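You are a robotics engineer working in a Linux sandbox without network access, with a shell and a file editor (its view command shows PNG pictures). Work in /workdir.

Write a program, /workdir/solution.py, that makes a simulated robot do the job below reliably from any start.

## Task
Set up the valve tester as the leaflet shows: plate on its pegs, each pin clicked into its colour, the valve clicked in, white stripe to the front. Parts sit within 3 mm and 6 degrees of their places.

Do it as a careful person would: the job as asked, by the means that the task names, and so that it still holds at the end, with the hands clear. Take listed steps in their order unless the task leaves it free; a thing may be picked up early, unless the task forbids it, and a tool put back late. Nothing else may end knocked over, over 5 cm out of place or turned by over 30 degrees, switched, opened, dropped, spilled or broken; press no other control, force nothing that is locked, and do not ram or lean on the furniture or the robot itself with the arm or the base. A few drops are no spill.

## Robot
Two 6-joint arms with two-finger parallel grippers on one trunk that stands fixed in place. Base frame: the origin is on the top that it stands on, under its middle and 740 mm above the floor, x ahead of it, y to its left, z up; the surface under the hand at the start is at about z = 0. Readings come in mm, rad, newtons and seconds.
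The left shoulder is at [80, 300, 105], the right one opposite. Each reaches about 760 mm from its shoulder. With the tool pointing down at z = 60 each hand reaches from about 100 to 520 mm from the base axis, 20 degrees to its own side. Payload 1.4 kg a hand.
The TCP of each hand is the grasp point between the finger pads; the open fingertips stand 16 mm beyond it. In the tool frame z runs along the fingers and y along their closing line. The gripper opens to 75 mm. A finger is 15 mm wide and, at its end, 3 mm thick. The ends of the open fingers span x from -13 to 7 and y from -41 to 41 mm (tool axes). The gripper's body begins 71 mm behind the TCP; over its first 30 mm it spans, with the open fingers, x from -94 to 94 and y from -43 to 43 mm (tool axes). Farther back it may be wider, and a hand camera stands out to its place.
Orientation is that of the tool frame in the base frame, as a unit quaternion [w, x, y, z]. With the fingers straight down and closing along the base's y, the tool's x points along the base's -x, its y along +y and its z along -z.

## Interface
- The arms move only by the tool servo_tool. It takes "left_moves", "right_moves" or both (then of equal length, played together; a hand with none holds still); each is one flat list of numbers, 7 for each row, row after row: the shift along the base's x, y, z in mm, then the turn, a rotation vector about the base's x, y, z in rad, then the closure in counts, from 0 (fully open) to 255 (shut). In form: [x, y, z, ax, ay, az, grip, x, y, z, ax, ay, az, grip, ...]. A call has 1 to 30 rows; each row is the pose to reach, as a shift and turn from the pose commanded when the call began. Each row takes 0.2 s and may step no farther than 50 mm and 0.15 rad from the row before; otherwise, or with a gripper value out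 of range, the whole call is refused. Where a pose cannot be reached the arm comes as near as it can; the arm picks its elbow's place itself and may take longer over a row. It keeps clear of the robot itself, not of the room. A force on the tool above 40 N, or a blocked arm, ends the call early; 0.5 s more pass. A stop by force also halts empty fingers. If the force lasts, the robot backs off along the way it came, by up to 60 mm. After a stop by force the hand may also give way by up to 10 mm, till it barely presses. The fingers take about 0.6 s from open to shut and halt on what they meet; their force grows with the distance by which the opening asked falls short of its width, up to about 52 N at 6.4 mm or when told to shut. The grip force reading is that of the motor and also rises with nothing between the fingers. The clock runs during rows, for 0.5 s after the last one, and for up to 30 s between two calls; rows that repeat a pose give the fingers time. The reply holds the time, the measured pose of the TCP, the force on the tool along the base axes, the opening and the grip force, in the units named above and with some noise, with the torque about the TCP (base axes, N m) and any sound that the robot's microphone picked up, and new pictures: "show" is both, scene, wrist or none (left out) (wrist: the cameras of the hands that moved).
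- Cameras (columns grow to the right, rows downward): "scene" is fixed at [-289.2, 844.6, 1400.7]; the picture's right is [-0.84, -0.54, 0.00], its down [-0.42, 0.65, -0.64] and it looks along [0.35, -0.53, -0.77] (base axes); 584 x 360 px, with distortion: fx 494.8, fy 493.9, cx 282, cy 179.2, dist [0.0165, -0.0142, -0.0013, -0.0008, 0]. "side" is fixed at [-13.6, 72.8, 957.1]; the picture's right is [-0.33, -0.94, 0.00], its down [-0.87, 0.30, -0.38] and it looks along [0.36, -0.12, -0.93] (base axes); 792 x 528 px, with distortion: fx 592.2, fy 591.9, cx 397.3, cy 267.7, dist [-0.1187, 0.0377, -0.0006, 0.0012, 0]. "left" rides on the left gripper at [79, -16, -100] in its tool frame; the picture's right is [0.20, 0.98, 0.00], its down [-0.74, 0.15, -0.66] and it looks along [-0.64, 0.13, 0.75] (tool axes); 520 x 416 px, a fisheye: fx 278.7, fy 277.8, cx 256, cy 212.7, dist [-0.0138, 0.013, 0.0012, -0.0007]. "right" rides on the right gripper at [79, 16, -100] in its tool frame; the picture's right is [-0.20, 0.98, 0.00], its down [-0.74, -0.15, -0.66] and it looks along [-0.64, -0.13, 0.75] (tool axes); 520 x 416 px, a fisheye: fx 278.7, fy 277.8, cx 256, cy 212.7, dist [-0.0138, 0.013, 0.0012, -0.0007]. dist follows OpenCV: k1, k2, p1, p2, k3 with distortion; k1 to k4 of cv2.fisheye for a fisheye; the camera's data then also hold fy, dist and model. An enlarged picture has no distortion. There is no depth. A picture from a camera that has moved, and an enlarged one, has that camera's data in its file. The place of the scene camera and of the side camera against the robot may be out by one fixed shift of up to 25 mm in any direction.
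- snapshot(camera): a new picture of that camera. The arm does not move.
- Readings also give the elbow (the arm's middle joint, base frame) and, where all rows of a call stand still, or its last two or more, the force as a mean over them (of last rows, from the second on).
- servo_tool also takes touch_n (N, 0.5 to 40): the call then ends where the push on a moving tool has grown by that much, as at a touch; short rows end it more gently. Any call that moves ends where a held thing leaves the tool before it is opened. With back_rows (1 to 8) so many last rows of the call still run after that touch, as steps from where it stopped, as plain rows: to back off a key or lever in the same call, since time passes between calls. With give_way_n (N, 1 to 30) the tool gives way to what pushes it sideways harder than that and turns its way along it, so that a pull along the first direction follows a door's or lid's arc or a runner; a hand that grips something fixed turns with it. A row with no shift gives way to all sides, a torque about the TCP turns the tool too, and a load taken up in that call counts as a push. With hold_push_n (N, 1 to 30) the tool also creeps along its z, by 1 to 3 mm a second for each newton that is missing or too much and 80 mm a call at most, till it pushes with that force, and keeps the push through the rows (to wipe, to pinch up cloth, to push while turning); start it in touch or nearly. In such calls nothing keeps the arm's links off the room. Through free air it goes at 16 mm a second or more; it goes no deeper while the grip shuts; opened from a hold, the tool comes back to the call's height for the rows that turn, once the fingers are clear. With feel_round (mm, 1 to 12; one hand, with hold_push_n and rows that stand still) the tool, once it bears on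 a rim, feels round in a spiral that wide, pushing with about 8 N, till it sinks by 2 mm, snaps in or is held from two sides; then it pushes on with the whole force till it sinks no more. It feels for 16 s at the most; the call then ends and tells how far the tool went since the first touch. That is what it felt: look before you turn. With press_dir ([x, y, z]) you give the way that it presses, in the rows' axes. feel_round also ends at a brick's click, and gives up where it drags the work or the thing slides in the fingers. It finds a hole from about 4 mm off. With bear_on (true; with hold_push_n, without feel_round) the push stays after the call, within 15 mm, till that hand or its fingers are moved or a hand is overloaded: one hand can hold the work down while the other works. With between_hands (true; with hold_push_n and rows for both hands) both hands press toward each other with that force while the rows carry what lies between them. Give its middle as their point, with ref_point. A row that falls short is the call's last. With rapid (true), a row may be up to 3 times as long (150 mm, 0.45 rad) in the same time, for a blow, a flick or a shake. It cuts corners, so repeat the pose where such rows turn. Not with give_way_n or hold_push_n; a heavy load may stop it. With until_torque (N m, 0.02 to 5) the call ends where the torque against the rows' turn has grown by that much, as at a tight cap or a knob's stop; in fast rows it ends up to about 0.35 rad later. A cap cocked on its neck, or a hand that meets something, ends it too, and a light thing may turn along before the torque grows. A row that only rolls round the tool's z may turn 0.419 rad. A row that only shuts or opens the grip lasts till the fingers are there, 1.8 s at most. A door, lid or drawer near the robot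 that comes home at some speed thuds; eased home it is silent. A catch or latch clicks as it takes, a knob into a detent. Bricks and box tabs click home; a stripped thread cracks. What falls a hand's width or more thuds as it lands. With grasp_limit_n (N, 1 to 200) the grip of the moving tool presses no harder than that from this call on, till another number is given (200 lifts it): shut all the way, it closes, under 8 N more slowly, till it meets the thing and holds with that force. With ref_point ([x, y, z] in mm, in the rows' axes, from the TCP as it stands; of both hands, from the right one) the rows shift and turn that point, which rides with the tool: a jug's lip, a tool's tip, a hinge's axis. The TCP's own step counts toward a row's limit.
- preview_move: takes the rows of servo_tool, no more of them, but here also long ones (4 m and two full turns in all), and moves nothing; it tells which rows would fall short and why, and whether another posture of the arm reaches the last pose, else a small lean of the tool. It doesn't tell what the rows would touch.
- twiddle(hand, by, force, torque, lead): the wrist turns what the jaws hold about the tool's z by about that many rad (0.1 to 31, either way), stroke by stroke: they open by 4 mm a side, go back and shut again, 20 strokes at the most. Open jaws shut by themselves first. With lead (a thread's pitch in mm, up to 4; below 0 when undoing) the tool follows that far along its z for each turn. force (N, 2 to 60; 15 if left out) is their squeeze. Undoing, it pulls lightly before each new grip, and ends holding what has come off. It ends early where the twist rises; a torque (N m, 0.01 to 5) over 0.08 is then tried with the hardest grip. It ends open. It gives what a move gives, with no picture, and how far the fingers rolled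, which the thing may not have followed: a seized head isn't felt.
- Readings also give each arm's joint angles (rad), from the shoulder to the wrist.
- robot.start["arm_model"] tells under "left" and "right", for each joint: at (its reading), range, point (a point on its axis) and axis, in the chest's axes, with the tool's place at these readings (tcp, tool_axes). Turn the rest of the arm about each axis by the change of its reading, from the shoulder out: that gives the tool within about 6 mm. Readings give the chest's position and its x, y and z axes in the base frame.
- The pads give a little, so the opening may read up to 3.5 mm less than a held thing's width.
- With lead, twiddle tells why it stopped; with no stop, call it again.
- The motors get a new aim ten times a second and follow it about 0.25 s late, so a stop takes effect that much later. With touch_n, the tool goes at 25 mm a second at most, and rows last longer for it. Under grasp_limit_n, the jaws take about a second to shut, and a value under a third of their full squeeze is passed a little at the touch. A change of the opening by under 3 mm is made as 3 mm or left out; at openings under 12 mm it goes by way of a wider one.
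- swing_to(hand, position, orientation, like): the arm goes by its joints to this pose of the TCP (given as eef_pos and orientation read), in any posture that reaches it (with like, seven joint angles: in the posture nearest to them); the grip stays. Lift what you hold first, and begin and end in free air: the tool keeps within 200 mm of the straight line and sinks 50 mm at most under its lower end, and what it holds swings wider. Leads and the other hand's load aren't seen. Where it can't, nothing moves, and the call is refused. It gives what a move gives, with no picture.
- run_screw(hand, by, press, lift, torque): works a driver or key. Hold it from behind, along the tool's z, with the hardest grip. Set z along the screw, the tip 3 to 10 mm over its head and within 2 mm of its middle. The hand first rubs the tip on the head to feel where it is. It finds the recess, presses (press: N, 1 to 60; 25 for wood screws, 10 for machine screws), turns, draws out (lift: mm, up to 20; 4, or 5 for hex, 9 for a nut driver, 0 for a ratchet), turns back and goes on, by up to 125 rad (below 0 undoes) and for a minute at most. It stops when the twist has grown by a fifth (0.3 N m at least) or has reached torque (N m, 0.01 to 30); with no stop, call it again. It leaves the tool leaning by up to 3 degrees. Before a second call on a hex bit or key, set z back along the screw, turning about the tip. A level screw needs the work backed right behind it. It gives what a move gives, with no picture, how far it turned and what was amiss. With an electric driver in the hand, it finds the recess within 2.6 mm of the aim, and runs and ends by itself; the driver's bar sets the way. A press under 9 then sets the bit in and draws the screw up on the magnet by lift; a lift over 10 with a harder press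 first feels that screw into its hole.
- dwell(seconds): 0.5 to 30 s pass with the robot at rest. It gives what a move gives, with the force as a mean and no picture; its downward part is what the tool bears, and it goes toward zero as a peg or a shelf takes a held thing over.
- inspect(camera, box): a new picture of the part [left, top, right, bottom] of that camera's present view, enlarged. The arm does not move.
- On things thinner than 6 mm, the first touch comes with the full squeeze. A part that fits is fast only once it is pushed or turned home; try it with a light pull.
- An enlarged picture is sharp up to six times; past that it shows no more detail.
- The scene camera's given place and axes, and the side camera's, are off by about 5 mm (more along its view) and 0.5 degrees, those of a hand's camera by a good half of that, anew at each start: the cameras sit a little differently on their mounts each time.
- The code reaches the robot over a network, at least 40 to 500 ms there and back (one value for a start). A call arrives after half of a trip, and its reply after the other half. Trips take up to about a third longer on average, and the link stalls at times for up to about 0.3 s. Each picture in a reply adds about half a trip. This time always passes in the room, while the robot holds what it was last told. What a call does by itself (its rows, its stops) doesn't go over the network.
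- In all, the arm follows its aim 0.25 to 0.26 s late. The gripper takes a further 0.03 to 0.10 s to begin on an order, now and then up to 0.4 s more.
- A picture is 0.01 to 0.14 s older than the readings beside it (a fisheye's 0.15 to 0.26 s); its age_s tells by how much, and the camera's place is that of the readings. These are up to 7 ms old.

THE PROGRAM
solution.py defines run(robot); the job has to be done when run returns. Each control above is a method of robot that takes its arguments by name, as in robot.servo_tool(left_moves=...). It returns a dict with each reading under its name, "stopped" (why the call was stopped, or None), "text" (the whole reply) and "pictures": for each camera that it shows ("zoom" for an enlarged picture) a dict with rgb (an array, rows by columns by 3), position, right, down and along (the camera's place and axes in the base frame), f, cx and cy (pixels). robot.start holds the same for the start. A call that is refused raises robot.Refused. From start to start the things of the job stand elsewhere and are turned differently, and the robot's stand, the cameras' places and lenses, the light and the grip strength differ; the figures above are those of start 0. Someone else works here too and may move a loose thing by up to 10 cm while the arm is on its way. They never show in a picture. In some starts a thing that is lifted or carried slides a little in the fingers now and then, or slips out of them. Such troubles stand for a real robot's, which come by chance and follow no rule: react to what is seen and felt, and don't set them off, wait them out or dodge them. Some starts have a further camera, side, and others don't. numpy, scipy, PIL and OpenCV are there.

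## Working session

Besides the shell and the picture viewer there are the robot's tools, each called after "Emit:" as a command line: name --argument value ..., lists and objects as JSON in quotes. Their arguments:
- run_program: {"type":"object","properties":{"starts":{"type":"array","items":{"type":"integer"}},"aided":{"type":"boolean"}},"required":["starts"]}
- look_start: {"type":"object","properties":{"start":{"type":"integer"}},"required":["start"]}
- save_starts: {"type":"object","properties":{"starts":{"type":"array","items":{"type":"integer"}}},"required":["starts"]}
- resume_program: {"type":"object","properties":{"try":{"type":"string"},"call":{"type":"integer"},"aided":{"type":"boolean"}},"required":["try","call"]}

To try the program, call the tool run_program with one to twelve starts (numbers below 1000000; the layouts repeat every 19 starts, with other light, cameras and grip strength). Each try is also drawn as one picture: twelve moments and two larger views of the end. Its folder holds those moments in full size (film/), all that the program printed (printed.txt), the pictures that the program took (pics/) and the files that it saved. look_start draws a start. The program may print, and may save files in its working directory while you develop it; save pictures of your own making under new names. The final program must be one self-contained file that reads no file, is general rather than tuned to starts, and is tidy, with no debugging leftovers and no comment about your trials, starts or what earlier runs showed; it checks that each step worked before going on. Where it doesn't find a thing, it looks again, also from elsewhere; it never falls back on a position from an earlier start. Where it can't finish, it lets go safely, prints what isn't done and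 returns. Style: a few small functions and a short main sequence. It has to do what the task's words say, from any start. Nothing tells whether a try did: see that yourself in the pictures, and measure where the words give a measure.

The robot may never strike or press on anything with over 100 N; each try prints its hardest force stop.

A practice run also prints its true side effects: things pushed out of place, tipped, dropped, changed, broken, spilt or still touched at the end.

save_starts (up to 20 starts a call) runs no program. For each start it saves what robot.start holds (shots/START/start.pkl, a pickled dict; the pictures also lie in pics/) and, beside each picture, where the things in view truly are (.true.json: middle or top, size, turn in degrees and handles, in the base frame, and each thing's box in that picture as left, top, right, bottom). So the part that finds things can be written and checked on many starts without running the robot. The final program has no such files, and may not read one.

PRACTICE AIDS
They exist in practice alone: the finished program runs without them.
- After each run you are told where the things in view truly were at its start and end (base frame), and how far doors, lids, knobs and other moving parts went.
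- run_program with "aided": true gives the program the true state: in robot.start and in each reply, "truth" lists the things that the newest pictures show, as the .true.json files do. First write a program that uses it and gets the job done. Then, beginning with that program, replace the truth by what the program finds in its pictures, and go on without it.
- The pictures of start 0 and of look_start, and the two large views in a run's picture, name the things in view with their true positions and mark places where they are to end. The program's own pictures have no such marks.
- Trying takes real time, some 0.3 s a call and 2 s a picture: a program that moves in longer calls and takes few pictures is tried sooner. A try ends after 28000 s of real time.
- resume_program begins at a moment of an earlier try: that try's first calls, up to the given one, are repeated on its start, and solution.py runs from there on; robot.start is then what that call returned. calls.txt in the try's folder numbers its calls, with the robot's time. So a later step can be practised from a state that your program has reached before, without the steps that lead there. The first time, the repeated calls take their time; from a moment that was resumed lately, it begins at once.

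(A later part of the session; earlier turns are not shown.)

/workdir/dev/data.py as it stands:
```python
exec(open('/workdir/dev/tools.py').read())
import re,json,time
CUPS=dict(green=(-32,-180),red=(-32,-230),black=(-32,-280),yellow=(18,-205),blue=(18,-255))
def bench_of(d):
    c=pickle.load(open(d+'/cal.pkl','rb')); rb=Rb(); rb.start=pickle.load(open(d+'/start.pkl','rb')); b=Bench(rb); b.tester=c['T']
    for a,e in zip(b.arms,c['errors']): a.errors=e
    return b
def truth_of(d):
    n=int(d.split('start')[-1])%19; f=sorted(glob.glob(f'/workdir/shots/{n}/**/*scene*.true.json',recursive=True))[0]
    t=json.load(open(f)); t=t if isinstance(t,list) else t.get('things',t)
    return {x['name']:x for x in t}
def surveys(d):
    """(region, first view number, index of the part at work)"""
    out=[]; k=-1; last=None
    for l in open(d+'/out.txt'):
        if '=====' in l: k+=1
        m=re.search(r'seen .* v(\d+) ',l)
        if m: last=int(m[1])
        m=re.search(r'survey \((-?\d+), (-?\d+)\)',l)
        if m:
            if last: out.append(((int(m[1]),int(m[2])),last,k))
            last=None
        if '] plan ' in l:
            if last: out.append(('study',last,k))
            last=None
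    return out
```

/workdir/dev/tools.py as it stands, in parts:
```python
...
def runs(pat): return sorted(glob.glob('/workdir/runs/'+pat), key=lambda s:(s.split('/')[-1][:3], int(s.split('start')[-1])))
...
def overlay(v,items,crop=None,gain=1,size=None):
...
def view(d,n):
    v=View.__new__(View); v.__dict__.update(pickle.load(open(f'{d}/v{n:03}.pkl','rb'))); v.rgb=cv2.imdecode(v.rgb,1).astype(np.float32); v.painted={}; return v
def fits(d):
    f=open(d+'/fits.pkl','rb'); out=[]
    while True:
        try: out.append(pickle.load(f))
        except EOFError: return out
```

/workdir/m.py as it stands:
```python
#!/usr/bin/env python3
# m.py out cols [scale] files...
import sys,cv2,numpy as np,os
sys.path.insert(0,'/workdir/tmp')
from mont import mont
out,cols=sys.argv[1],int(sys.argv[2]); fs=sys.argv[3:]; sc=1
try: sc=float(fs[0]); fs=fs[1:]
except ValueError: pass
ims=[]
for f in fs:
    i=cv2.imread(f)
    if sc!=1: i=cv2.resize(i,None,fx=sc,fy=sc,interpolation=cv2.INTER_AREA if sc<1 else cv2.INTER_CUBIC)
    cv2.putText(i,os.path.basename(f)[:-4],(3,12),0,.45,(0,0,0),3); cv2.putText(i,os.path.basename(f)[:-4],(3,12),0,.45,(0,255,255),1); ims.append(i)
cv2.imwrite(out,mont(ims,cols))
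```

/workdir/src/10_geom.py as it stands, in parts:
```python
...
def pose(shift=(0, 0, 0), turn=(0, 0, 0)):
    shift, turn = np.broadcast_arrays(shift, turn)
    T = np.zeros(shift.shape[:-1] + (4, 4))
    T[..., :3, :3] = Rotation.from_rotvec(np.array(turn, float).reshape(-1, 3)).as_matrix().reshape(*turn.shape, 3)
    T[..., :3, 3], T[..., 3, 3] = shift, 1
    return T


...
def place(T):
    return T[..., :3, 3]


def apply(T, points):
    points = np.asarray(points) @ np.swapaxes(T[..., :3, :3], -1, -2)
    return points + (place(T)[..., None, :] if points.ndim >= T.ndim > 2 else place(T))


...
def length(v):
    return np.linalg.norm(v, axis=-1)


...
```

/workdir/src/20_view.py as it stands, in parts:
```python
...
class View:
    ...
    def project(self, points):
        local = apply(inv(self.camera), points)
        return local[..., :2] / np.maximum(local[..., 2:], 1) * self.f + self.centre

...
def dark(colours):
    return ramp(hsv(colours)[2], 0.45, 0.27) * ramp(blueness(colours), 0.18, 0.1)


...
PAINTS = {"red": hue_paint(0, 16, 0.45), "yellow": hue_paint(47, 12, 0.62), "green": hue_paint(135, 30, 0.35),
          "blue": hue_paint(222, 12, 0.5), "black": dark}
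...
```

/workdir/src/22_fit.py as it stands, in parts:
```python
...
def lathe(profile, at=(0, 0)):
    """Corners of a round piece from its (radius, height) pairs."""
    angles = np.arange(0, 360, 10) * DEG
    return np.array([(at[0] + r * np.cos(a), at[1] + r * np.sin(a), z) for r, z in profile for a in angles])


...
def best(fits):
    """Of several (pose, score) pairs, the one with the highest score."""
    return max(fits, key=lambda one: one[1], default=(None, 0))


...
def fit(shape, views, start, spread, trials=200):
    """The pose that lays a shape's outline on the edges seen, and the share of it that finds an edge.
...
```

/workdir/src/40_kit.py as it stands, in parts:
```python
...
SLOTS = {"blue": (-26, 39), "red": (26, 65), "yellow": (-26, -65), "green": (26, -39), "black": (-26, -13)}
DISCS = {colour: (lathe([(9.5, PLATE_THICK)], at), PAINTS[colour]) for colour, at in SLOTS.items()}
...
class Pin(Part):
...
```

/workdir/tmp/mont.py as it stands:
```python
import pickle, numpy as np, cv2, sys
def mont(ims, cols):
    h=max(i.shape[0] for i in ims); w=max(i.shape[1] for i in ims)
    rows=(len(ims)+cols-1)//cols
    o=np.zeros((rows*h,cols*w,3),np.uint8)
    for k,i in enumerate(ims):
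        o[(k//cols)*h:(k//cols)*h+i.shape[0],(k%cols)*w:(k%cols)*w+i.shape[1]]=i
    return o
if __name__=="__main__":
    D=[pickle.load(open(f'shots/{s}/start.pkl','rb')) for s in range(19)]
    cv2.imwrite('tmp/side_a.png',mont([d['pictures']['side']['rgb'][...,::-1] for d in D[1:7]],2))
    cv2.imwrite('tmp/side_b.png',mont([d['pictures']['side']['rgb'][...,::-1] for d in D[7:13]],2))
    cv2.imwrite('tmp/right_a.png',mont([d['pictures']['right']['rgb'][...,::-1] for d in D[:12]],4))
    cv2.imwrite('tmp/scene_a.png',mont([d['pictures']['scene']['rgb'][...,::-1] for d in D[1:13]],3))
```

View /workdir/tmp/a.png

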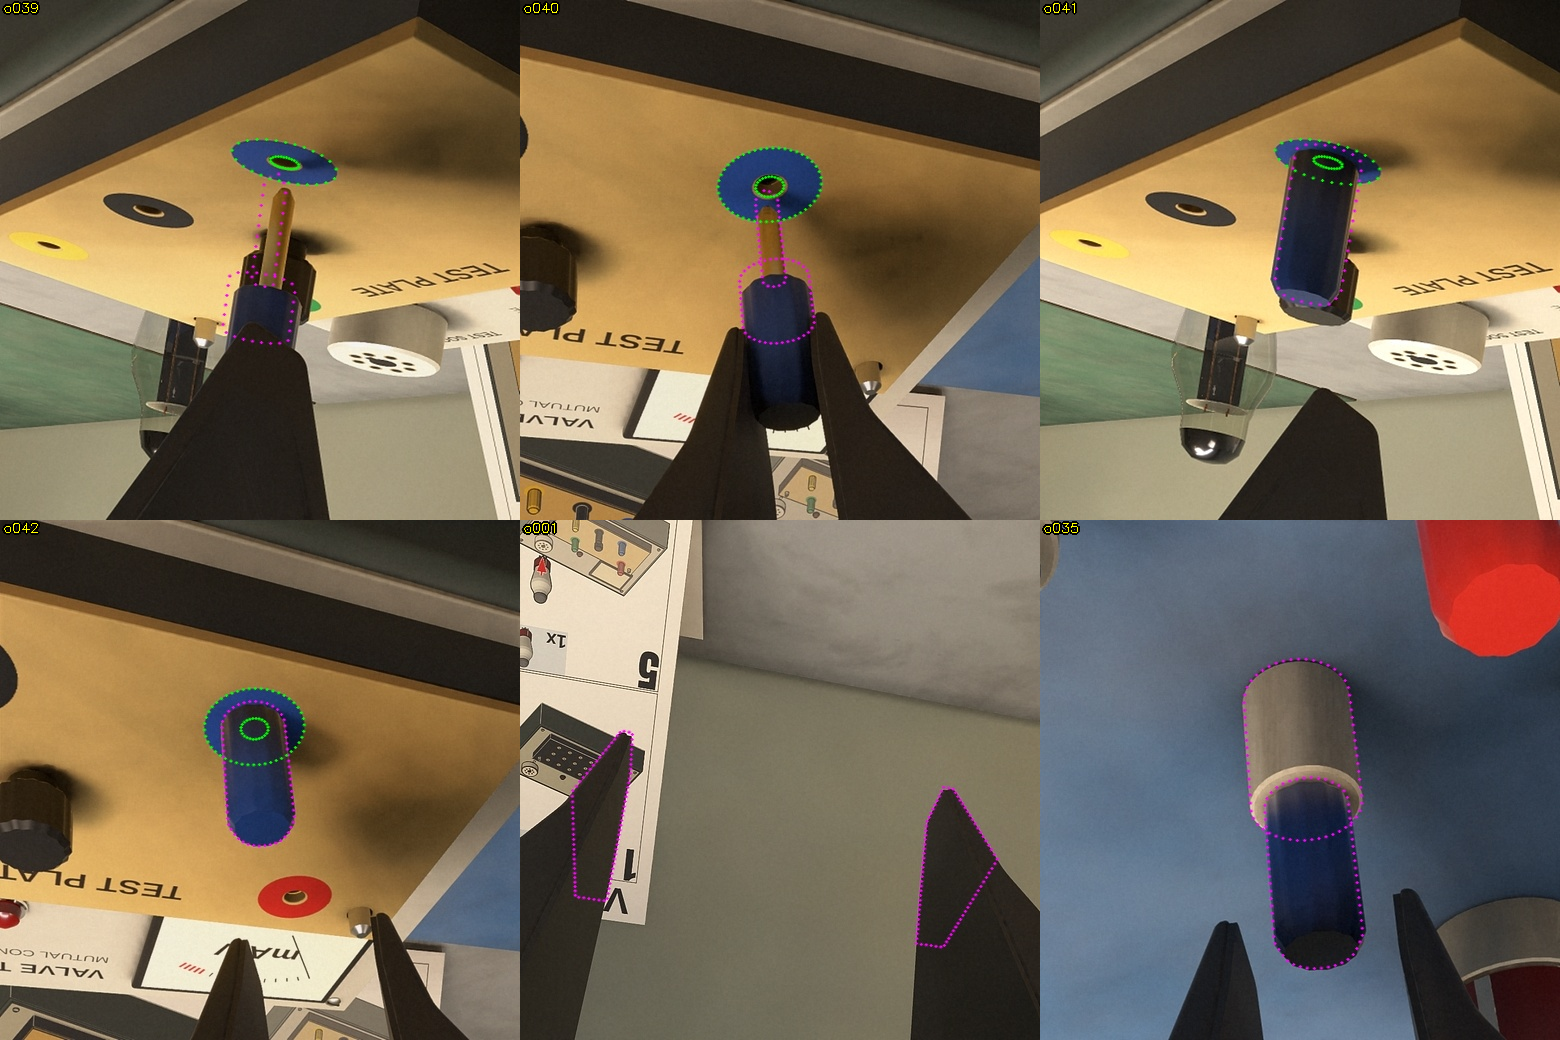

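```bash
cd /workdir && cat > tmp/t19.py <<'E'
exec(open('/workdir/dev/data.py').read())
ims=[]
for d in runs('017*'):
    last={}
    for f in fits(d):
        if f['caller']=='measure' and 'pin' in f['part']: last[f['part']]=f
    row=[[],[]]
    for k in SLOTS:
        f=last.get(k+' pin')
        for j in (0,1):
            if not f: row[j].append(np.zeros((300,300,3),np.uint8)); continue
            v=view(d,f['views'][j][0]); v.camera=f['views'][j][1]; T=f['result'][0]@f['held'][0]
            row[j].append(overlay(v,[],crop=(apply(T,(0,0,-4)),26),size=300))
    ims+=[np.hstack(r) for r in row]
cv2.imwrite('tmp/a.png',np.vstack(ims))
E
python3 tmp/t19.py
```

```text
(no output)
```

View /workdir/tmp/a.png

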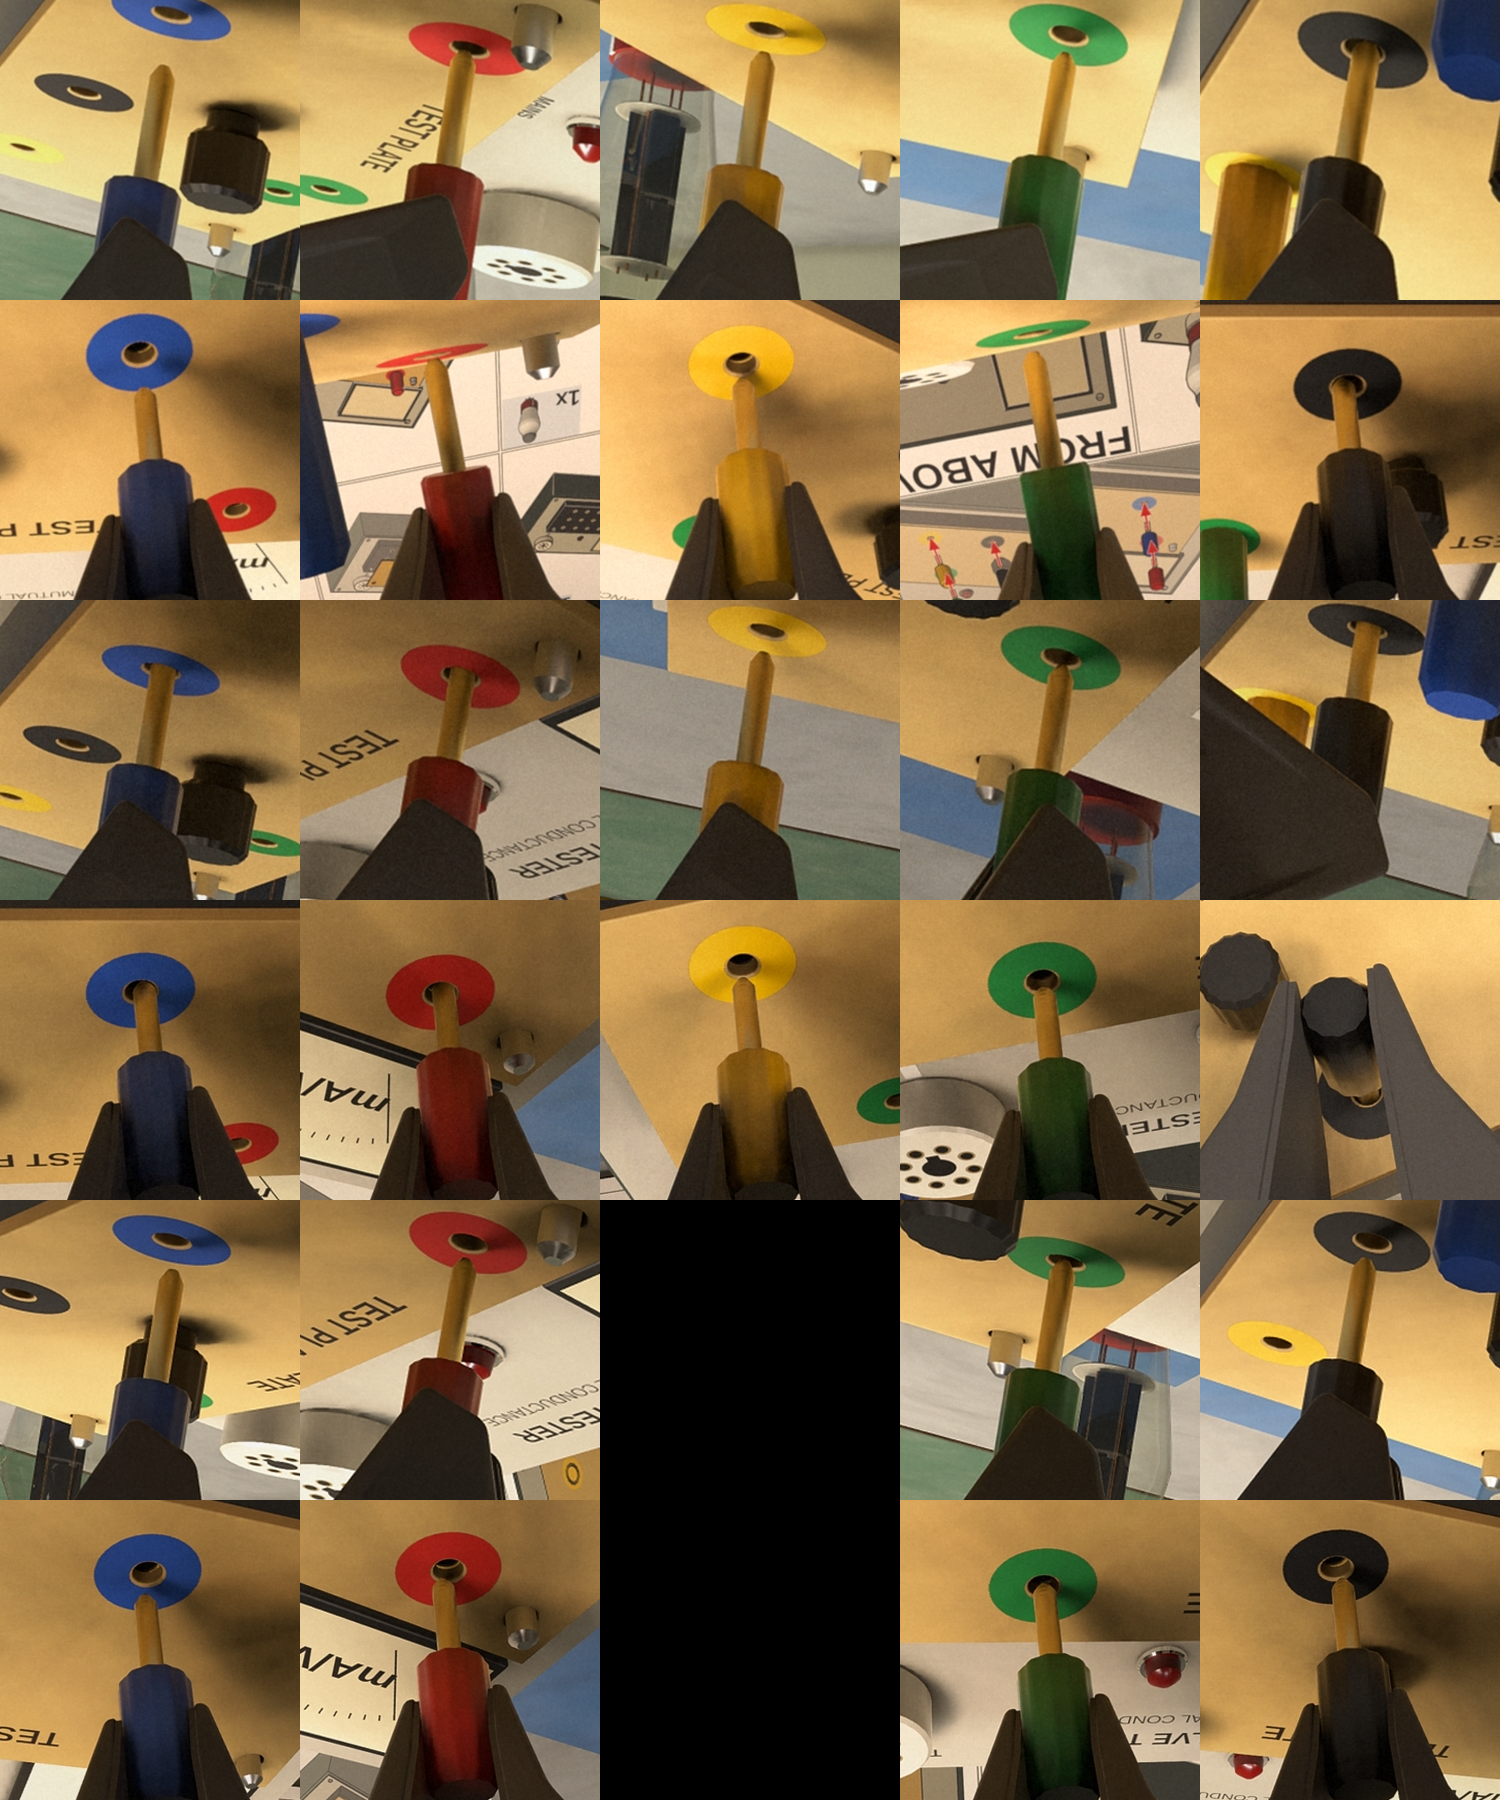

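```bash
cd /workdir && cat > tmp/t20.py <<'E'
exec(open('/workdir/dev/data.py').read())
# landmark without paint
rng=np.random.default_rng(0)
for d in runs('017*'):
    b=bench_of(d); S={}
    for f in fits(d):
        if f['caller']=='tester_in' and 'pin' in f['part']:
            p=[q for q in b.parts if q.name==f['part']][0]; v=view(d,f['views'][0][0]); v.camera=f['views'][0][1]
            sh=[(c,None) for c,_ in p.landmark]
            T,s=fit(sh,[v],f['start'],f['spread'],600)
            c=apply(T,place(p.goal)); dd=length(v.project(c)-v.project(apply(f['result'][0],place(p.goal))))*length(c-place(v.camera))/v.f
            S.setdefault(f['part'],[]).append(f"{v.side[0]}{v.n} {f['result'][1]:.2f}/{s:.2f}"+(f' D{dd:.1f}' if dd>.3 else ''))
    for k in S: print(d[-3:],k[:3],' '.join(S[k])[:330])
E
python3 tmp/t20.py
```

```text
114 blu l33 0.99/0.99 l34 0.94/0.97 r35 0.95/0.95 l36 0.93/0.97 r37 0.94/0.96 l38 0.95/0.97 r39 0.94/0.97 l40 0.97/0.99 r41 0.97/0.97 l42 0.58/0.59 D2.0 r43 0.65/0.75
114 red l169 0.91/0.95 l170 0.93/0.99 r171 0.99/0.75 D2.2 l172 0.93/0.99 r173 0.98/0.81 D1.9 l174 0.85/0.95 r175 0.94/0.85 D1.4 l176 0.63/0.67 D1.7 r177 0.77/0.87
114 yel l182 0.21/0.43 D3.5 l183 0.04/0.90 D9.4 l184 0.90/0.38 D9.0 l185 0.91/0.97 r186 0.85/0.96 l187 0.92/0.96 r188 0.83/0.95 l189 0.53/0.64 D3.7 r190 0.66/0.78
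114 gre l197 0.99/0.99 l198 0.99/0.99 r199 0.97/0.97 l200 0.97/0.99 r201 0.98/0.99 l202 0.65/0.54 D3.8 r203 0.66/0.82
114 bla l208 0.35/0.48 D1.2 l209 0.91/1.00 l210 0.99/0.99 r211 0.95/0.95 l212 0.87/0.91 r213 0.85/0.91 l214 0.65/0.53 D6.9 r215 0.69/0.76
117 blu l34 1.00/1.00 l35 0.99/0.99 r36 0.98/0.98 l37 0.88/0.92 r38 0.85/0.91 l39 0.70/0.62 D1.6 r40 0.68/0.79
117 red l167 1.00/1.00 l168 0.99/0.99 r169 0.94/0.97 l170 0.90/0.94 r171 0.91/0.95 l172 0.81/0.76 D1.6 r173 0.75/0.82
117 yel l178 0.91/0.95 l179 0.91/0.97 r180 0.88/0.99 l181 0.89/0.94 r182 0.84/0.97 l183 0.70/0.85 r184 0.65/0.78
117 gre l189 0.99/0.99 l190 0.99/0.99 r191 0.99/0.99 l192 0.93/0.98 r193 0.91/0.95 l194 0.75/0.70 D1.8 r195 0.67/0.78
117 bla l204 0.98/0.99 l205 0.96/0.97 r206 0.59/0.74 l207 0.92/0.94 r208 0.45/0.72 D10.8 l209 0.82/0.73 D2.1 r210 0.75/0.74
119 blu l36 1.00/1.00 l37 1.00/1.00 r38 0.98/0.98 l39 0.99/1.00 r40 0.94/0.95 l41 0.62/0.72 r42 0.67/0.74
119 red l161 1.00/1.00 l162 0.99/0.99 r163 0.97/0.97 l164 0.95/0.97 r165 0.94/0.97 l166 0.75/0.65 D6.2 r167 0.73/0.80
119 yel l172 0.50/0.74 l173 0.25/0.39 D4.6 l174 0.18/0.87 D2.9 l179 0.17/0.43 D7.7 l180 0.22/0.35 D2.1
119 gre l185 0.97/1.00 l186 0.96/0.99 r187 0.98/0.98 l188 0.88/0.94 r189 0.91/0.93 l190 0.64/0.67 D4.5 r191 0.70/0.61 D9.0
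119 bla l196 0.82/1.00 D0.3 l197 0.99/0.99 r198 0.95/0.96 l199 0.95/0.97 r200 0.90/0.96 l201 0.70/0.72 D3.8 r202 0.74/0.80
```

```bash
cd /workdir && cat > tmp/t21.py <<'E'
exec(open('/workdir/dev/data.py').read())
cases=[]
for d in runs(sys.argv[1]+'*'):
    seen=set()
    for f in fits(d):
        if f['caller']=='measure' and 'pin' in f['part'] and f['views'][0][0] not in seen:
            seen.add(f['views'][0][0]); V=[]
            for n,c in f['views']: v=view(d,n); v.camera=c; V.append(v)
            cases.append((d[-3:],f['part'].split()[0],V,f['start'],f['held'][0]))
def shape(k,mode):
    body,shaft=lathe([(6,0),(6,9)]),lathe([(2,0),(2,-17),(.6,-19)])
    if mode=='old': return [(body,PAINTS[k]),(shaft,brass)]
    if mode=='none': return [(body,None),(shaft,None)]
    if mode=='mix': return [(body,MIX[k]),(shaft,None)]
MIX={k:(lambda c,k=k: np.maximum(PAINTS[k](c),dark(c))) for k in PAINTS}; MIX['yellow']=None
rng=np.random.default_rng(0); ims=[]
if __name__=='__main__':
  for run,k,V,tool,held in cases:
    out=f'{run} {k[:3]} {V[0].n}'; ref=None
    for mode in ('none','mix'):
        sh=[(apply(held,c),p) for c,p in shape(k,mode)]; R=[]
        for i in range(4):
            st=tool@pose(rng.normal(size=3)*(2,.7,2)*(i>0),rng.normal(size=3)*(.01,.04,.01)*(i>0))
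            R.append(best(fit(sh,V,st,np.multiply(Pin.in_hand,sc),600) for sc in (.4,1)))
        T,s=best(R); tips=np.array([apply(r[0]@held,(0,0,-19)) for r in R]); tip=apply(T@held,(0,0,-19))
        if ref is None: ref=tip; ims.append(np.vstack([overlay(v,[(sh,T)],crop=(apply(T@held,(0,0,-5)),19),size=200) for v in V]))
        out+=f' | {s:.2f} spread {length(tips-tip).round(1)} d{length(tip-ref):.1f}'
    print(out,flush=True)
  ims+=[0*ims[0]]*(-len(ims)%9); cv2.imwrite('tmp/a.png',np.vstack([np.hstack(ims[i:i+9]) for i in range(0,len(ims),9)]))
E
python3 tmp/t21.py 017
```

```text
114 blu 34 | 0.88 spread [0.  0.1 0.1 0.1] d0.0 | 0.72 spread [0.  0.  0.  0.1] d0.1
114 blu 36 | 0.88 spread [0.1 0.2 0.  0.9] d0.0 | 0.73 spread [0.1 0.  0.1 0.1] d0.3
114 blu 38 | 0.88 spread [0.  0.1 0.  0.9] d0.0 | 0.76 spread [0.1 0.  0.1 0.2] d0.2
114 blu 40 | 0.88 spread [0.3 0.3 0.  1. ] d0.0 | 0.74 spread [0.  0.2 0.1 0.1] d0.3
114 red 170 | 0.91 spread [0.  0.  0.1 0. ] d0.0 | 0.82 spread [0.  0.  0.1 0.1] d0.0
114 red 172 | 0.92 spread [0.  0.  0.  0.1] d0.0 | 0.83 spread [0.1 0.  0.1 0.1] d0.1
114 red 174 | 0.92 spread [0.1 0.1 0.1 0. ] d0.0 | 0.82 spread [0.  0.1 0.  0. ] d0.1
114 yel 185 | 0.81 spread [0.  0.1 0.4 0.1] d0.0 | 0.81 spread [0.  0.3 0.1 0.1] d0.0
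114 yel 187 | 0.84 spread [0.  0.  0.1 0.2] d0.0 | 0.85 spread [0.2 0.  0.1 0.1] d0.2
114 gre 198 | 0.83 spread [0.3 0.2 0.  1.1] d0.0 | 0.73 spread [0.2 0.3 0.  0.2] d0.3
114 gre 200 | 0.89 spread [0.4 0.  0.4 0.2] d0.0 | 0.80 spread [0.  0.2 0.4 0.3] d0.2
114 bla 210 | 0.87 spread [0.  0.3 0.1 0.1] d0.0 | 0.73 spread [0.1 0.  0.2 0. ] d0.1
114 bla 212 | 0.89 spread [0.4 0.2 0.4 0. ] d0.0 | 0.75 spread [0.  0.1 0.2 0.3] d0.3
117 blu 35 | 0.86 spread [0.4 0.2 0.5 0. ] d0.0 | 0.74 spread [0.2 0.  0.1 0.3] d0.2
117 blu 37 | 0.89 spread [0.  0.2 1.2 1.6] d0.0 | 0.75 spread [0.1 0.1 0.  0. ] d0.2
117 red 168 | 0.91 spread [0.2 1.1 0.  0.5] d0.0 | 0.78 spread [0.  0.7 0.1 0.2] d0.2
117 red 170 | 0.89 spread [0.1 0.2 0.5 0. ] d0.0 | 0.75 spread [0.  0.1 0.  0.1] d0.3
117 yel 179 | 0.89 spread [0.  0.2 0.5 0.4] d0.0 | 0.89 spread [0.  0.5 0.  0.4] d0.0
117 yel 181 | 0.89 spread [0.3 0.2 0.2 0. ] d0.0 | 0.89 spread [0.  0.3 0.2 0.2] d0.3
117 gre 190 | 0.90 spread [0.1 0.  0.2 0.2] d0.0 | 0.75 spread [0.  0.  0.1 0.1] d0.1
117 gre 192 | 0.91 spread [0.1 0.  0.1 0.4] d0.0 | 0.77 spread [0.  0.2 0.  0.1] d0.1
117 bla 205 | 0.83 spread [9.9 0.  1.4 1.6] d0.0 | 0.51 spread [2.2 1.4 2.4 0. ] d10.3
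117 bla 207 | 0.76 spread [7.5 7.  7.2 0. ] d0.0 | 0.58 spread [0.5 4.2 0.  3.2] d7.9
119 blu 37 | 0.87 spread [0. 0. 0. 0.] d0.0 | 0.73 spread [0.1 0.  0.1 0.1] d0.1
119 blu 39 | 0.89 spread [0.  0.  0.1 1.2] d0.0 | 0.74 spread [0.4 0.  0.4 0.4] d0.4
119 red 162 | 0.87 spread [0.1 0.  0.  0. ] d0.0 | 0.77 spread [0.  0.3 0.1 0.1] d0.1
119 red 164 | 0.87 spread [0.  0.  0.1 0.1] d0.0 | 0.72 spread [0. 0. 0. 0.] d0.0
119 gre 186 | 0.87 spread [0.  0.2 0.1 0. ] d0.0 | 0.71 spread [0.  0.1 0.1 0.2] d0.0
119 gre 188 | 0.87 spread [0.  0.8 0.1 0. ] d0.0 | 0.73 spread [0.1 0.  0.  0. ] d0.2
119 bla 197 | 0.87 spread [0.  0.1 0.1 0.1] d0.0 | 0.73 spread [0.1 1.5 0.  0.2] d0.1
119 bla 199 | 0.87 spread [0.  0.2 0.1 0.1] d0.0 | 0.75 spread [0.  0.2 0.2 0.1] d0.0
```

View /workdir/tmp/a.png

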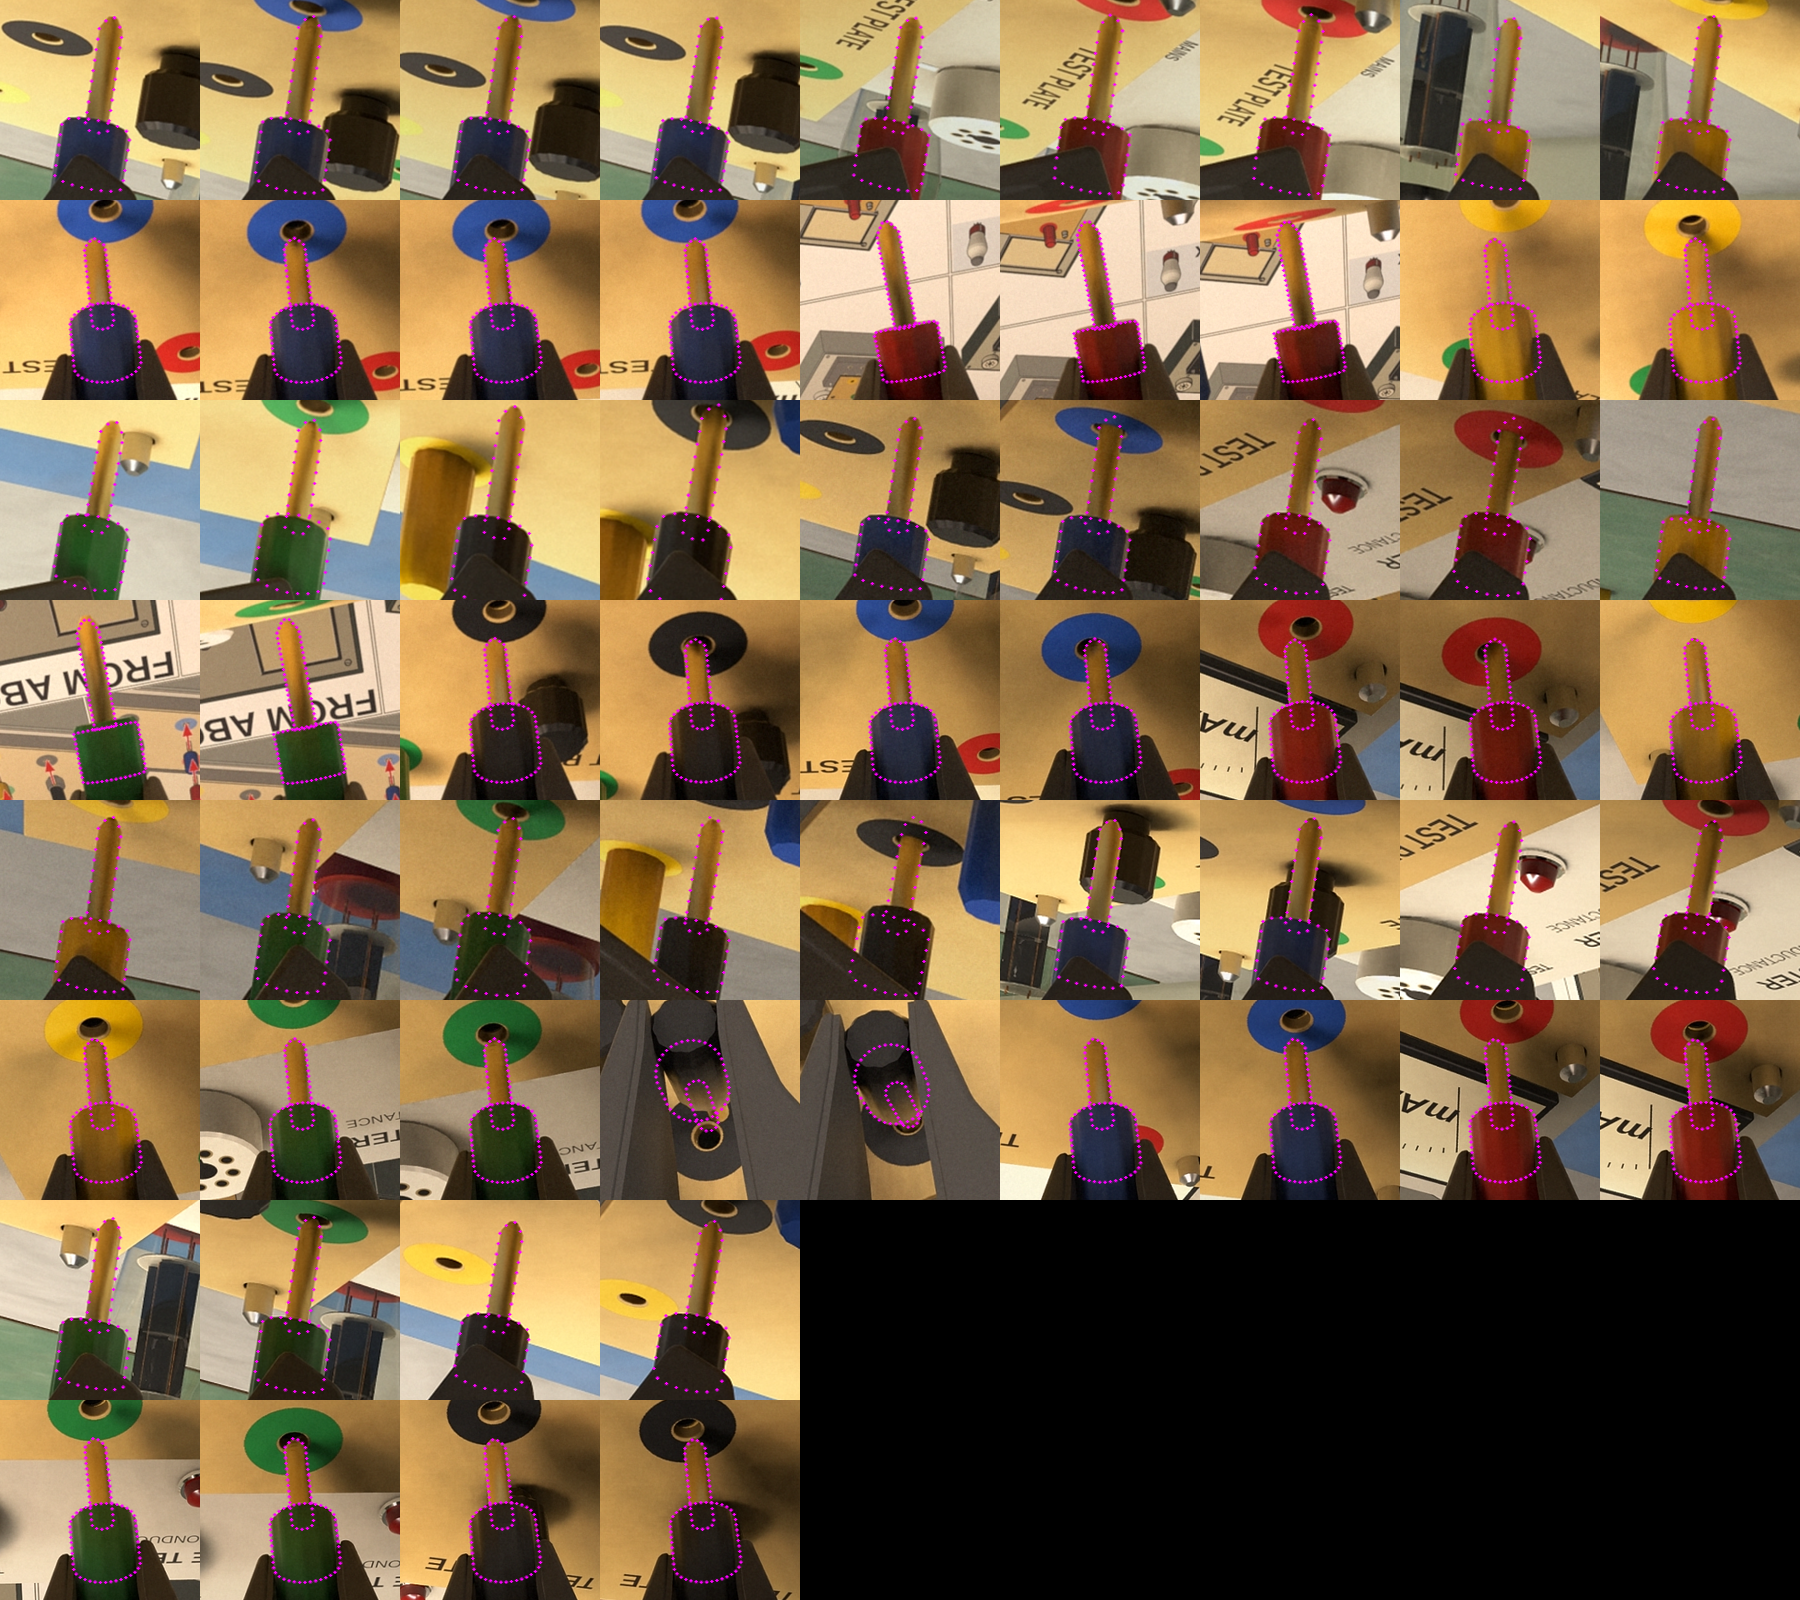

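```bash
cd /workdir && ./m.py tmp/b.png 4 0.75 $(python3 - <<'E'
exec(open('/workdir/dev/data.py').read())
out=[]
for r,ns in (('119',(172,173,174,179)),('114',(182,183,208,184))):
    d=f'runs/017_start{r}'
    for f in fits(d):
        if f['caller']=='tester_in' and f['views'][0][0] in ns:
            v=view(d,f['views'][0][0]); v.camera=f['views'][0][1]; k=f['part'].split()[0]
            cv2.imwrite(f'tmp/l{v.n}.png',overlay(v,[([DISCS[k]],f['start'])])); out.append(f'tmp/l{v.n}.png')
print(*out)
E
)
```

```text
(no output)
```

View /workdir/tmp/b.png

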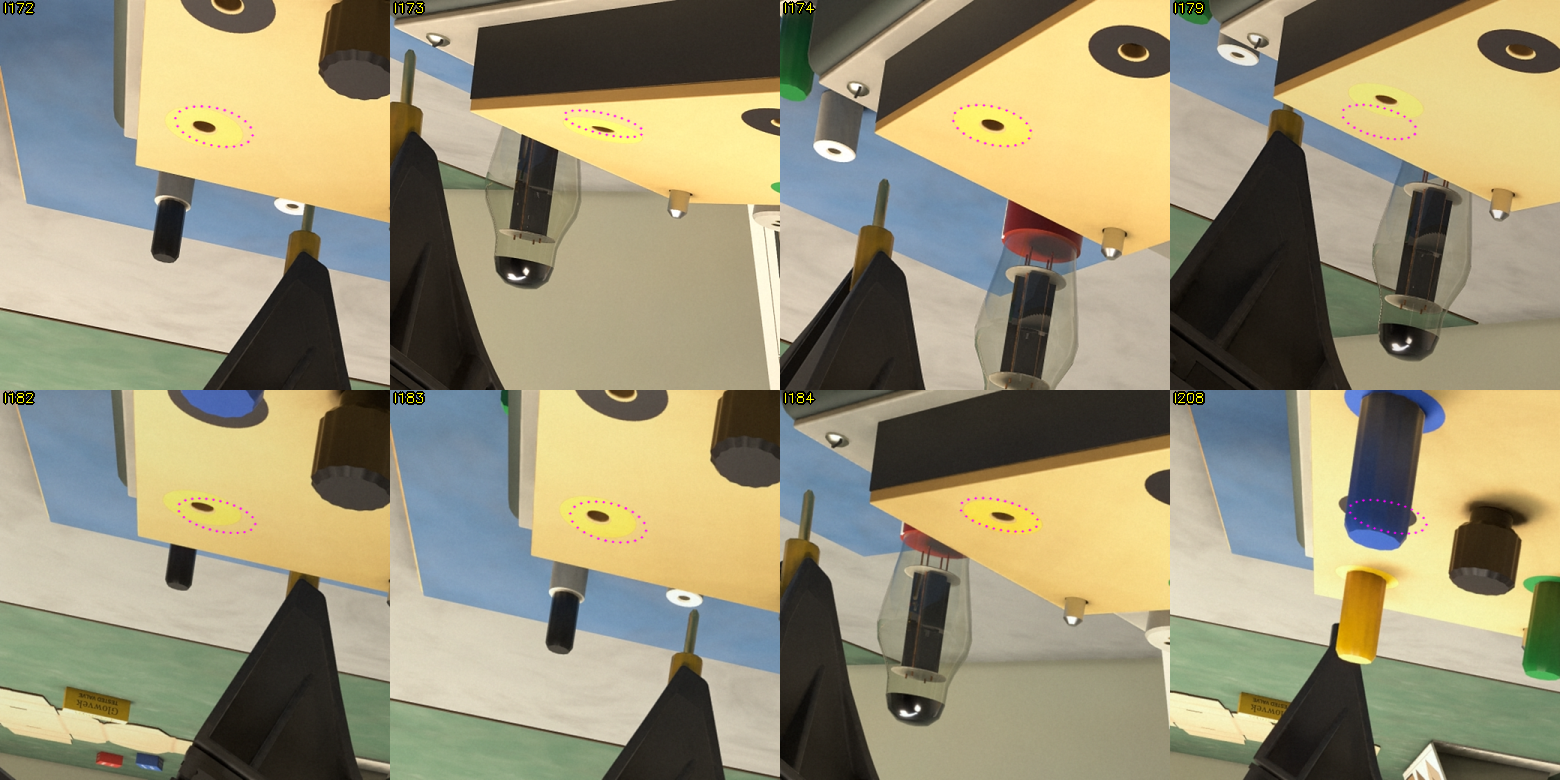

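```bash
cd /workdir && sed -n '/===== black/,/===== valve/p' runs/017_start117/out.txt | cut -c1-200 | head -60; echo; sed -n '/===== red/,/===== yellow/p' runs/017_start114/out.txt | grep -v "^   \[" | cut -c1-200 | head -24;  sed -n '/===== green/,/===== black/p' runs/017_start114/out.txt | cut -c1-200 | head -22
```

```text
[532 1346s] ===== black pin
   [535 1355s] r n3 [0. 0. 0.]  pos [ 267.2 -262.9  132.4] F [0.5 0.8 0.7] w 75.0  
[538 1361s]   STUDY black pin v196 0.61 [ 289.3 -275.8   16.9] z-axis [-99. -14.  -0.] hd -172
[538 1361s] plan black pin 0.1s right tool z [ 50.   7. -87.] x [-86. -12. -50.] grip [-11.9  -0.   27.8] rest None
[538 1361s] -- pick
   [540 1368s] r n3 [0. 0. 0.] {'grasp_limit_n': 200} pos [ 273.9 -279.1   74. ] F [ 3.7 -0.7  1.4] w 21.0  
   [541 1368s] r n4 [ -0.3  -1.3 -10.1]  pos [ 273.9 -279.4   73.9] F [2.1 0.  1.3] w 21.0  {'proached as far as the arm can': "row 1 (row 1: the arm would meet the robot's body; short by 4.0 mm and 0
   [542 1369s] r n4 [ -0.3  -1.  -10. ]  pos [ 273.9 -279.4   73.9] F [ 1.8 -0.3  1.5] w 21.0  {'proached as far as the arm can': "row 1 (row 1: the arm would meet the robot's body; short by 4.0 mm an
[542 1369s] TROUBLE the right hand cannot reach down
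[542 1369s] -- back_off
   [547 1381s] r n3 [0. 0. 0.]  pos [ 287.9 -313.1  123.3] F [-0.1  0.9  1.5] w 75.0  
[550 1386s]   STUDY black pin v198 0.55 [ 286.9 -273.    16.6] z-axis [-99. -13.  -0.] hd -172
[550 1386s] plan black pin 0.1s right tool z [ 50.   7. -87.] x [-86. -11. -50.] grip [-11.9  -0.   27.8] rest None
[550 1386s] -- pick
   [551 1390s] r n8 [  8.4   1.7 -59. ]  pos [ 271.5 -277.5   80.8] F [-0.7  2.2  2.8] w 75.0  {'proached as far as the arm can': "row 7 (row 7: the arm would meet the robot's body; short by 6.0 mm an
   [552 1392s] r n3 [0. 0. 0.] {'grasp_limit_n': 200} pos [ 271.5 -278.4   80.4] F [-0.4  1.5  1.4] w 21.0  
   [553 1393s] r n4 [ -0.4   1.2 -14.9]  pos [ 271.4 -278.4   80.4] F [-1.4  1.7  0.8] w 21.0  {'proached as far as the arm can': "row 1 (row 1: the arm would meet the robot's body; short by 5.0 mm an
   [554 1394s] r n4 [ -0.3   1.2 -14.9]  pos [ 271.4 -278.4   80.3] F [-0.9  1.   1.7] w 21.0  {'proached as far as the arm can': "row 1 (row 1: the arm would meet the robot's body; short by 5.0 mm an
[554 1394s] TROUBLE the right hand cannot reach down
[554 1394s] -- back_off
   [559 1404s] r n3 [0. 0. 0.]  pos [ 299.6 -291.1  140.1] F [-0.2 -1.2  0.8] w 75.0  
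[562 1409s]   STUDY black pin v200 0.64 [ 287.8 -272.7   16.4] z-axis [-99. -15.  -0.] hd -172
[562 1409s] plan black pin 0.1s right tool z [ 46.  20. -87.] x [-79. -34. -50.] grip [-11.9   1.8  23.6] rest None
[562 1409s] -- pick
   [564 1418s] r n3 [0. 0. 0.] {'grasp_limit_n': 200} pos [ 273.7 -279.8   73.3] F [ 2.  -0.4  2. ] w 20.4  
[567 1421s]   fit pick [202] 0.48 moved [-1.   0.5 -0.1  0.  -0.  -1.6]
[570 1424s]   fit pick [203] 0.40 moved [-0.3 -0.1 -0.1 -0.  -0.   2.3]
   [573 1429s] r n3 [0. 0. 0.]  pos [ 276.8 -280.2   33.2] F [-1.4  1.   0.8] w 10.8  
[574 1431s] -- insert
[582 1448s]   fit measure ['l205 0.96 [ 0.1 -0.4 -0.1]', 'r206 0.59 [-1.6  2.   0. ]'] 0.32 moved [ 0.8 -0.2  0.5 -0.3 -1.2  0. ]
[582 1448s]   fit measure better 0.37 moved [ 0.4 -0.5  2.6 -0.6 -2.  -0. ]
[582 1448s]      off [ 2.4 -3.3 34.8 -1.1 -1.9  0.2]
[582 1448s] -- line_up
[588 1455s]   fit measure ['l207 0.92 [ 0.2 -0.1 -0.3]', 'r208 0.45 [ 7.9 -3.   3.9]'] 0.36 moved [-0.1 -0.1 -0.1  0.   0.3 -0. ]
[588 1455s]   fit measure better 0.40 moved [-0.3 -0.4  0.6  0.2  1.5 -0.1]
[588 1455s]      off [ 0.4  0.4 22.7  0.9  1.3 -0.2]
[596 1465s]      blocked at [0.7 0.1 2.7]
[601 1472s]      blocked at [0.8 0.  6.6]
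   [602 1474s] r n7 [-14.3  -6.7 -57.6]  pos [279.9  28.2 127.6] F [-2.3 -4.4 16. ] w 10.8  {'heard': 'snap'}
[603 1475s] -- let_go
   [604 1477s] r n3 [0. 0. 0.]  pos [276.2  28.7 120.7] F [-0.1 -0.4  4.6] w 21.8  
[607 1479s]   fit check_place ['l209 0.82 [ 0.  -0.3  0. ]', 'r210 0.75 [-1.1 -0.6  3.9]'] 0.55 moved [ 0.5  0.1  0.9  0.4  0.2 -0. ]
[607 1479s] inserted [ 0.5  0.1  0.9  0.4  0.2 -0. ]
[607 1479s] ===== valve

[410 1100s] ===== red pin
[414 1107s]   STUDY red pin v158 0.85 [ 280.5 -242.2   16.6] z-axis [-98. -21.   0.] hd -168
[414 1107s]   seen black pin v158 0.35 [ 271.  -205.6   17.6] z-axis [ 53. -85.   0.] hd -58
[414 1107s] plan red pin 3.5s right tool z [ 25.   5. -97.] x [-94. -20. -26.] grip [-12.   -0.   29.2] rest [ 238.5 -239.9   17. ]
[414 1107s] -- pick
[419 1124s]   fit pick [160] 0.05 moved [-0.   0.4  0.  -0.   0.  -0.1]
[419 1124s] TROUBLE the red pin is not where it was
[419 1124s] -- back_off
[427 1139s]   STUDY red pin v161 0.88 [ 251.  -246.    17.1] z-axis [-98. -20.  -0.] hd -168
[427 1139s] plan red pin 3.6s right tool z [   0.    0. -100.] x [-98. -20.  -0.] grip [-11.  -0.   9.] rest [ 238.5 -239.9   17. ]
[427 1139s] -- pick
[432 1157s]   fit pick [163] 0.87 moved [-0.7  0.2 -0.   0.  -0.  -0.6]
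[435 1160s]   fit pick [164] 0.84 moved [-0.2  0.2 -0.1 -0.   0.  -0.2]
[439 1166s] -- lay_down
[446 1177s] -- let_go
[453 1192s]   STUDY red pin v165 0.85 [ 240.6 -240.3   16.2] z-axis [-51.  86.   0.] hd 121
[453 1192s] plan red pin 0.6s right tool z [ 22. -36. -91.] x [ 46. -78.  42.] grip [-12.    0.   18.6] rest None
[453 1192s] -- pick
[458 1206s]   fit pick [167] 0.85 moved [ 1.   0.7  0.2 -0.  -0.   1. ]
[461 1209s]   fit pick [168] 0.73 moved [-0.1  0.4  0.   0.   0.  -1.3]
[469 1219s] -- insert
[477 1234s]   fit measure ['l170 0.93 [-0.1  0.5 -0.1]', 'r171 0.99 [ 0.7  1.2 -2.4]'] 0.58 moved [-1.6 -0.7 -0.9 -0.3  0.6 -0.1]
[477 1234s]   fit measure better 0.59 moved [-2.2 -0.9 -1.2  0.  -0.8 -0.1]
[477 1234s]      off [-1.4 -2.1 32.3 -0.1 -0.7 -0.4]
[553 1352s] ===== green pin
   [556 1364s] r n3 [0. 0. 0.]  pos [ 250.  -200.6  136.6] F [-1.  -0.6  0.8] w 74.8  
[559 1369s]   STUDY green pin v191 0.78 [ 275.7 -210.6   16. ] z-axis [-59.  81.  -0.] hd 126
[559 1369s]   seen black pin v191 0.35 [ 271.4 -142.4   17.1] z-axis [   2. -100.    0.] hd -89
[559 1369s] plan green pin 0.2s right tool z [ 42. -34. -84.] x [ 65. -53.  54.] grip [-11.7   2.   24.3] rest None
[559 1369s] -- pick
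   [561 1379s] r n3 [0. 0. 0.] {'grasp_limit_n': 200} pos [ 278.1 -175.6   82.4] F [-3.8  1.5  9.9] w 21.3  
[563 1382s]      blocked at [16.3 13.1 34.5]
[563 1382s] TROUBLE something blocks the right hand
[563 1382s] -- back_off
   [568 1396s] r n3 [0. 0. 0.]  pos [ 257.  -212.7  151.9] F [0.8 0.7 1.6] w 75.1  
[571 1402s]   STUDY green pin v193 0.80 [ 274.8 -209.6   16.4] z-axis [-58.  82.  -0.] hd 125
[571 1402s] plan green pin 0.2s right tool z [ 33. -27. -91.] x [ 70. -58.  42.] grip [-12.    1.5  26.4] rest None
[571 1402s] -- pick
   [573 1411s] r n3 [0. 0. 0.] {'grasp_limit_n': 200} pos [ 265.1 -183.4   66.7] F [-0.2 -1.2  0.4] w 20.8  
[578 1417s]   fit pick [195] 0.83 moved [ 1.6  0.8  0.5 -0.  -0.   0.4]
[581 1420s]   fit pick [196] 0.84 moved [-0.3 -0.3  0.2 -0.  -0.   0.1]
[588 1428s]      blocked at [-1.3 -2.7  4.1]
   [595 1439s] r n3 [0. 0. 0.]  pos [ 258.3 -187.8   25. ] F [-8.  -2.  12.3] w 11.1  
[596 1442s] -- insert
[604 1458s]   fit measure ['l198 0.99 [ 0.1 -0.2 -0.1]', 'r199 0.97 [ 2.6 -0.3 -1.4]'] 0.39 moved [-1.5  0.1  0.7  0.   1.1  0. ]
[604 1458s]   fit measure better 0.45 moved [-2.5  0.1  1.7 -0.  -0.6  0. ]
```

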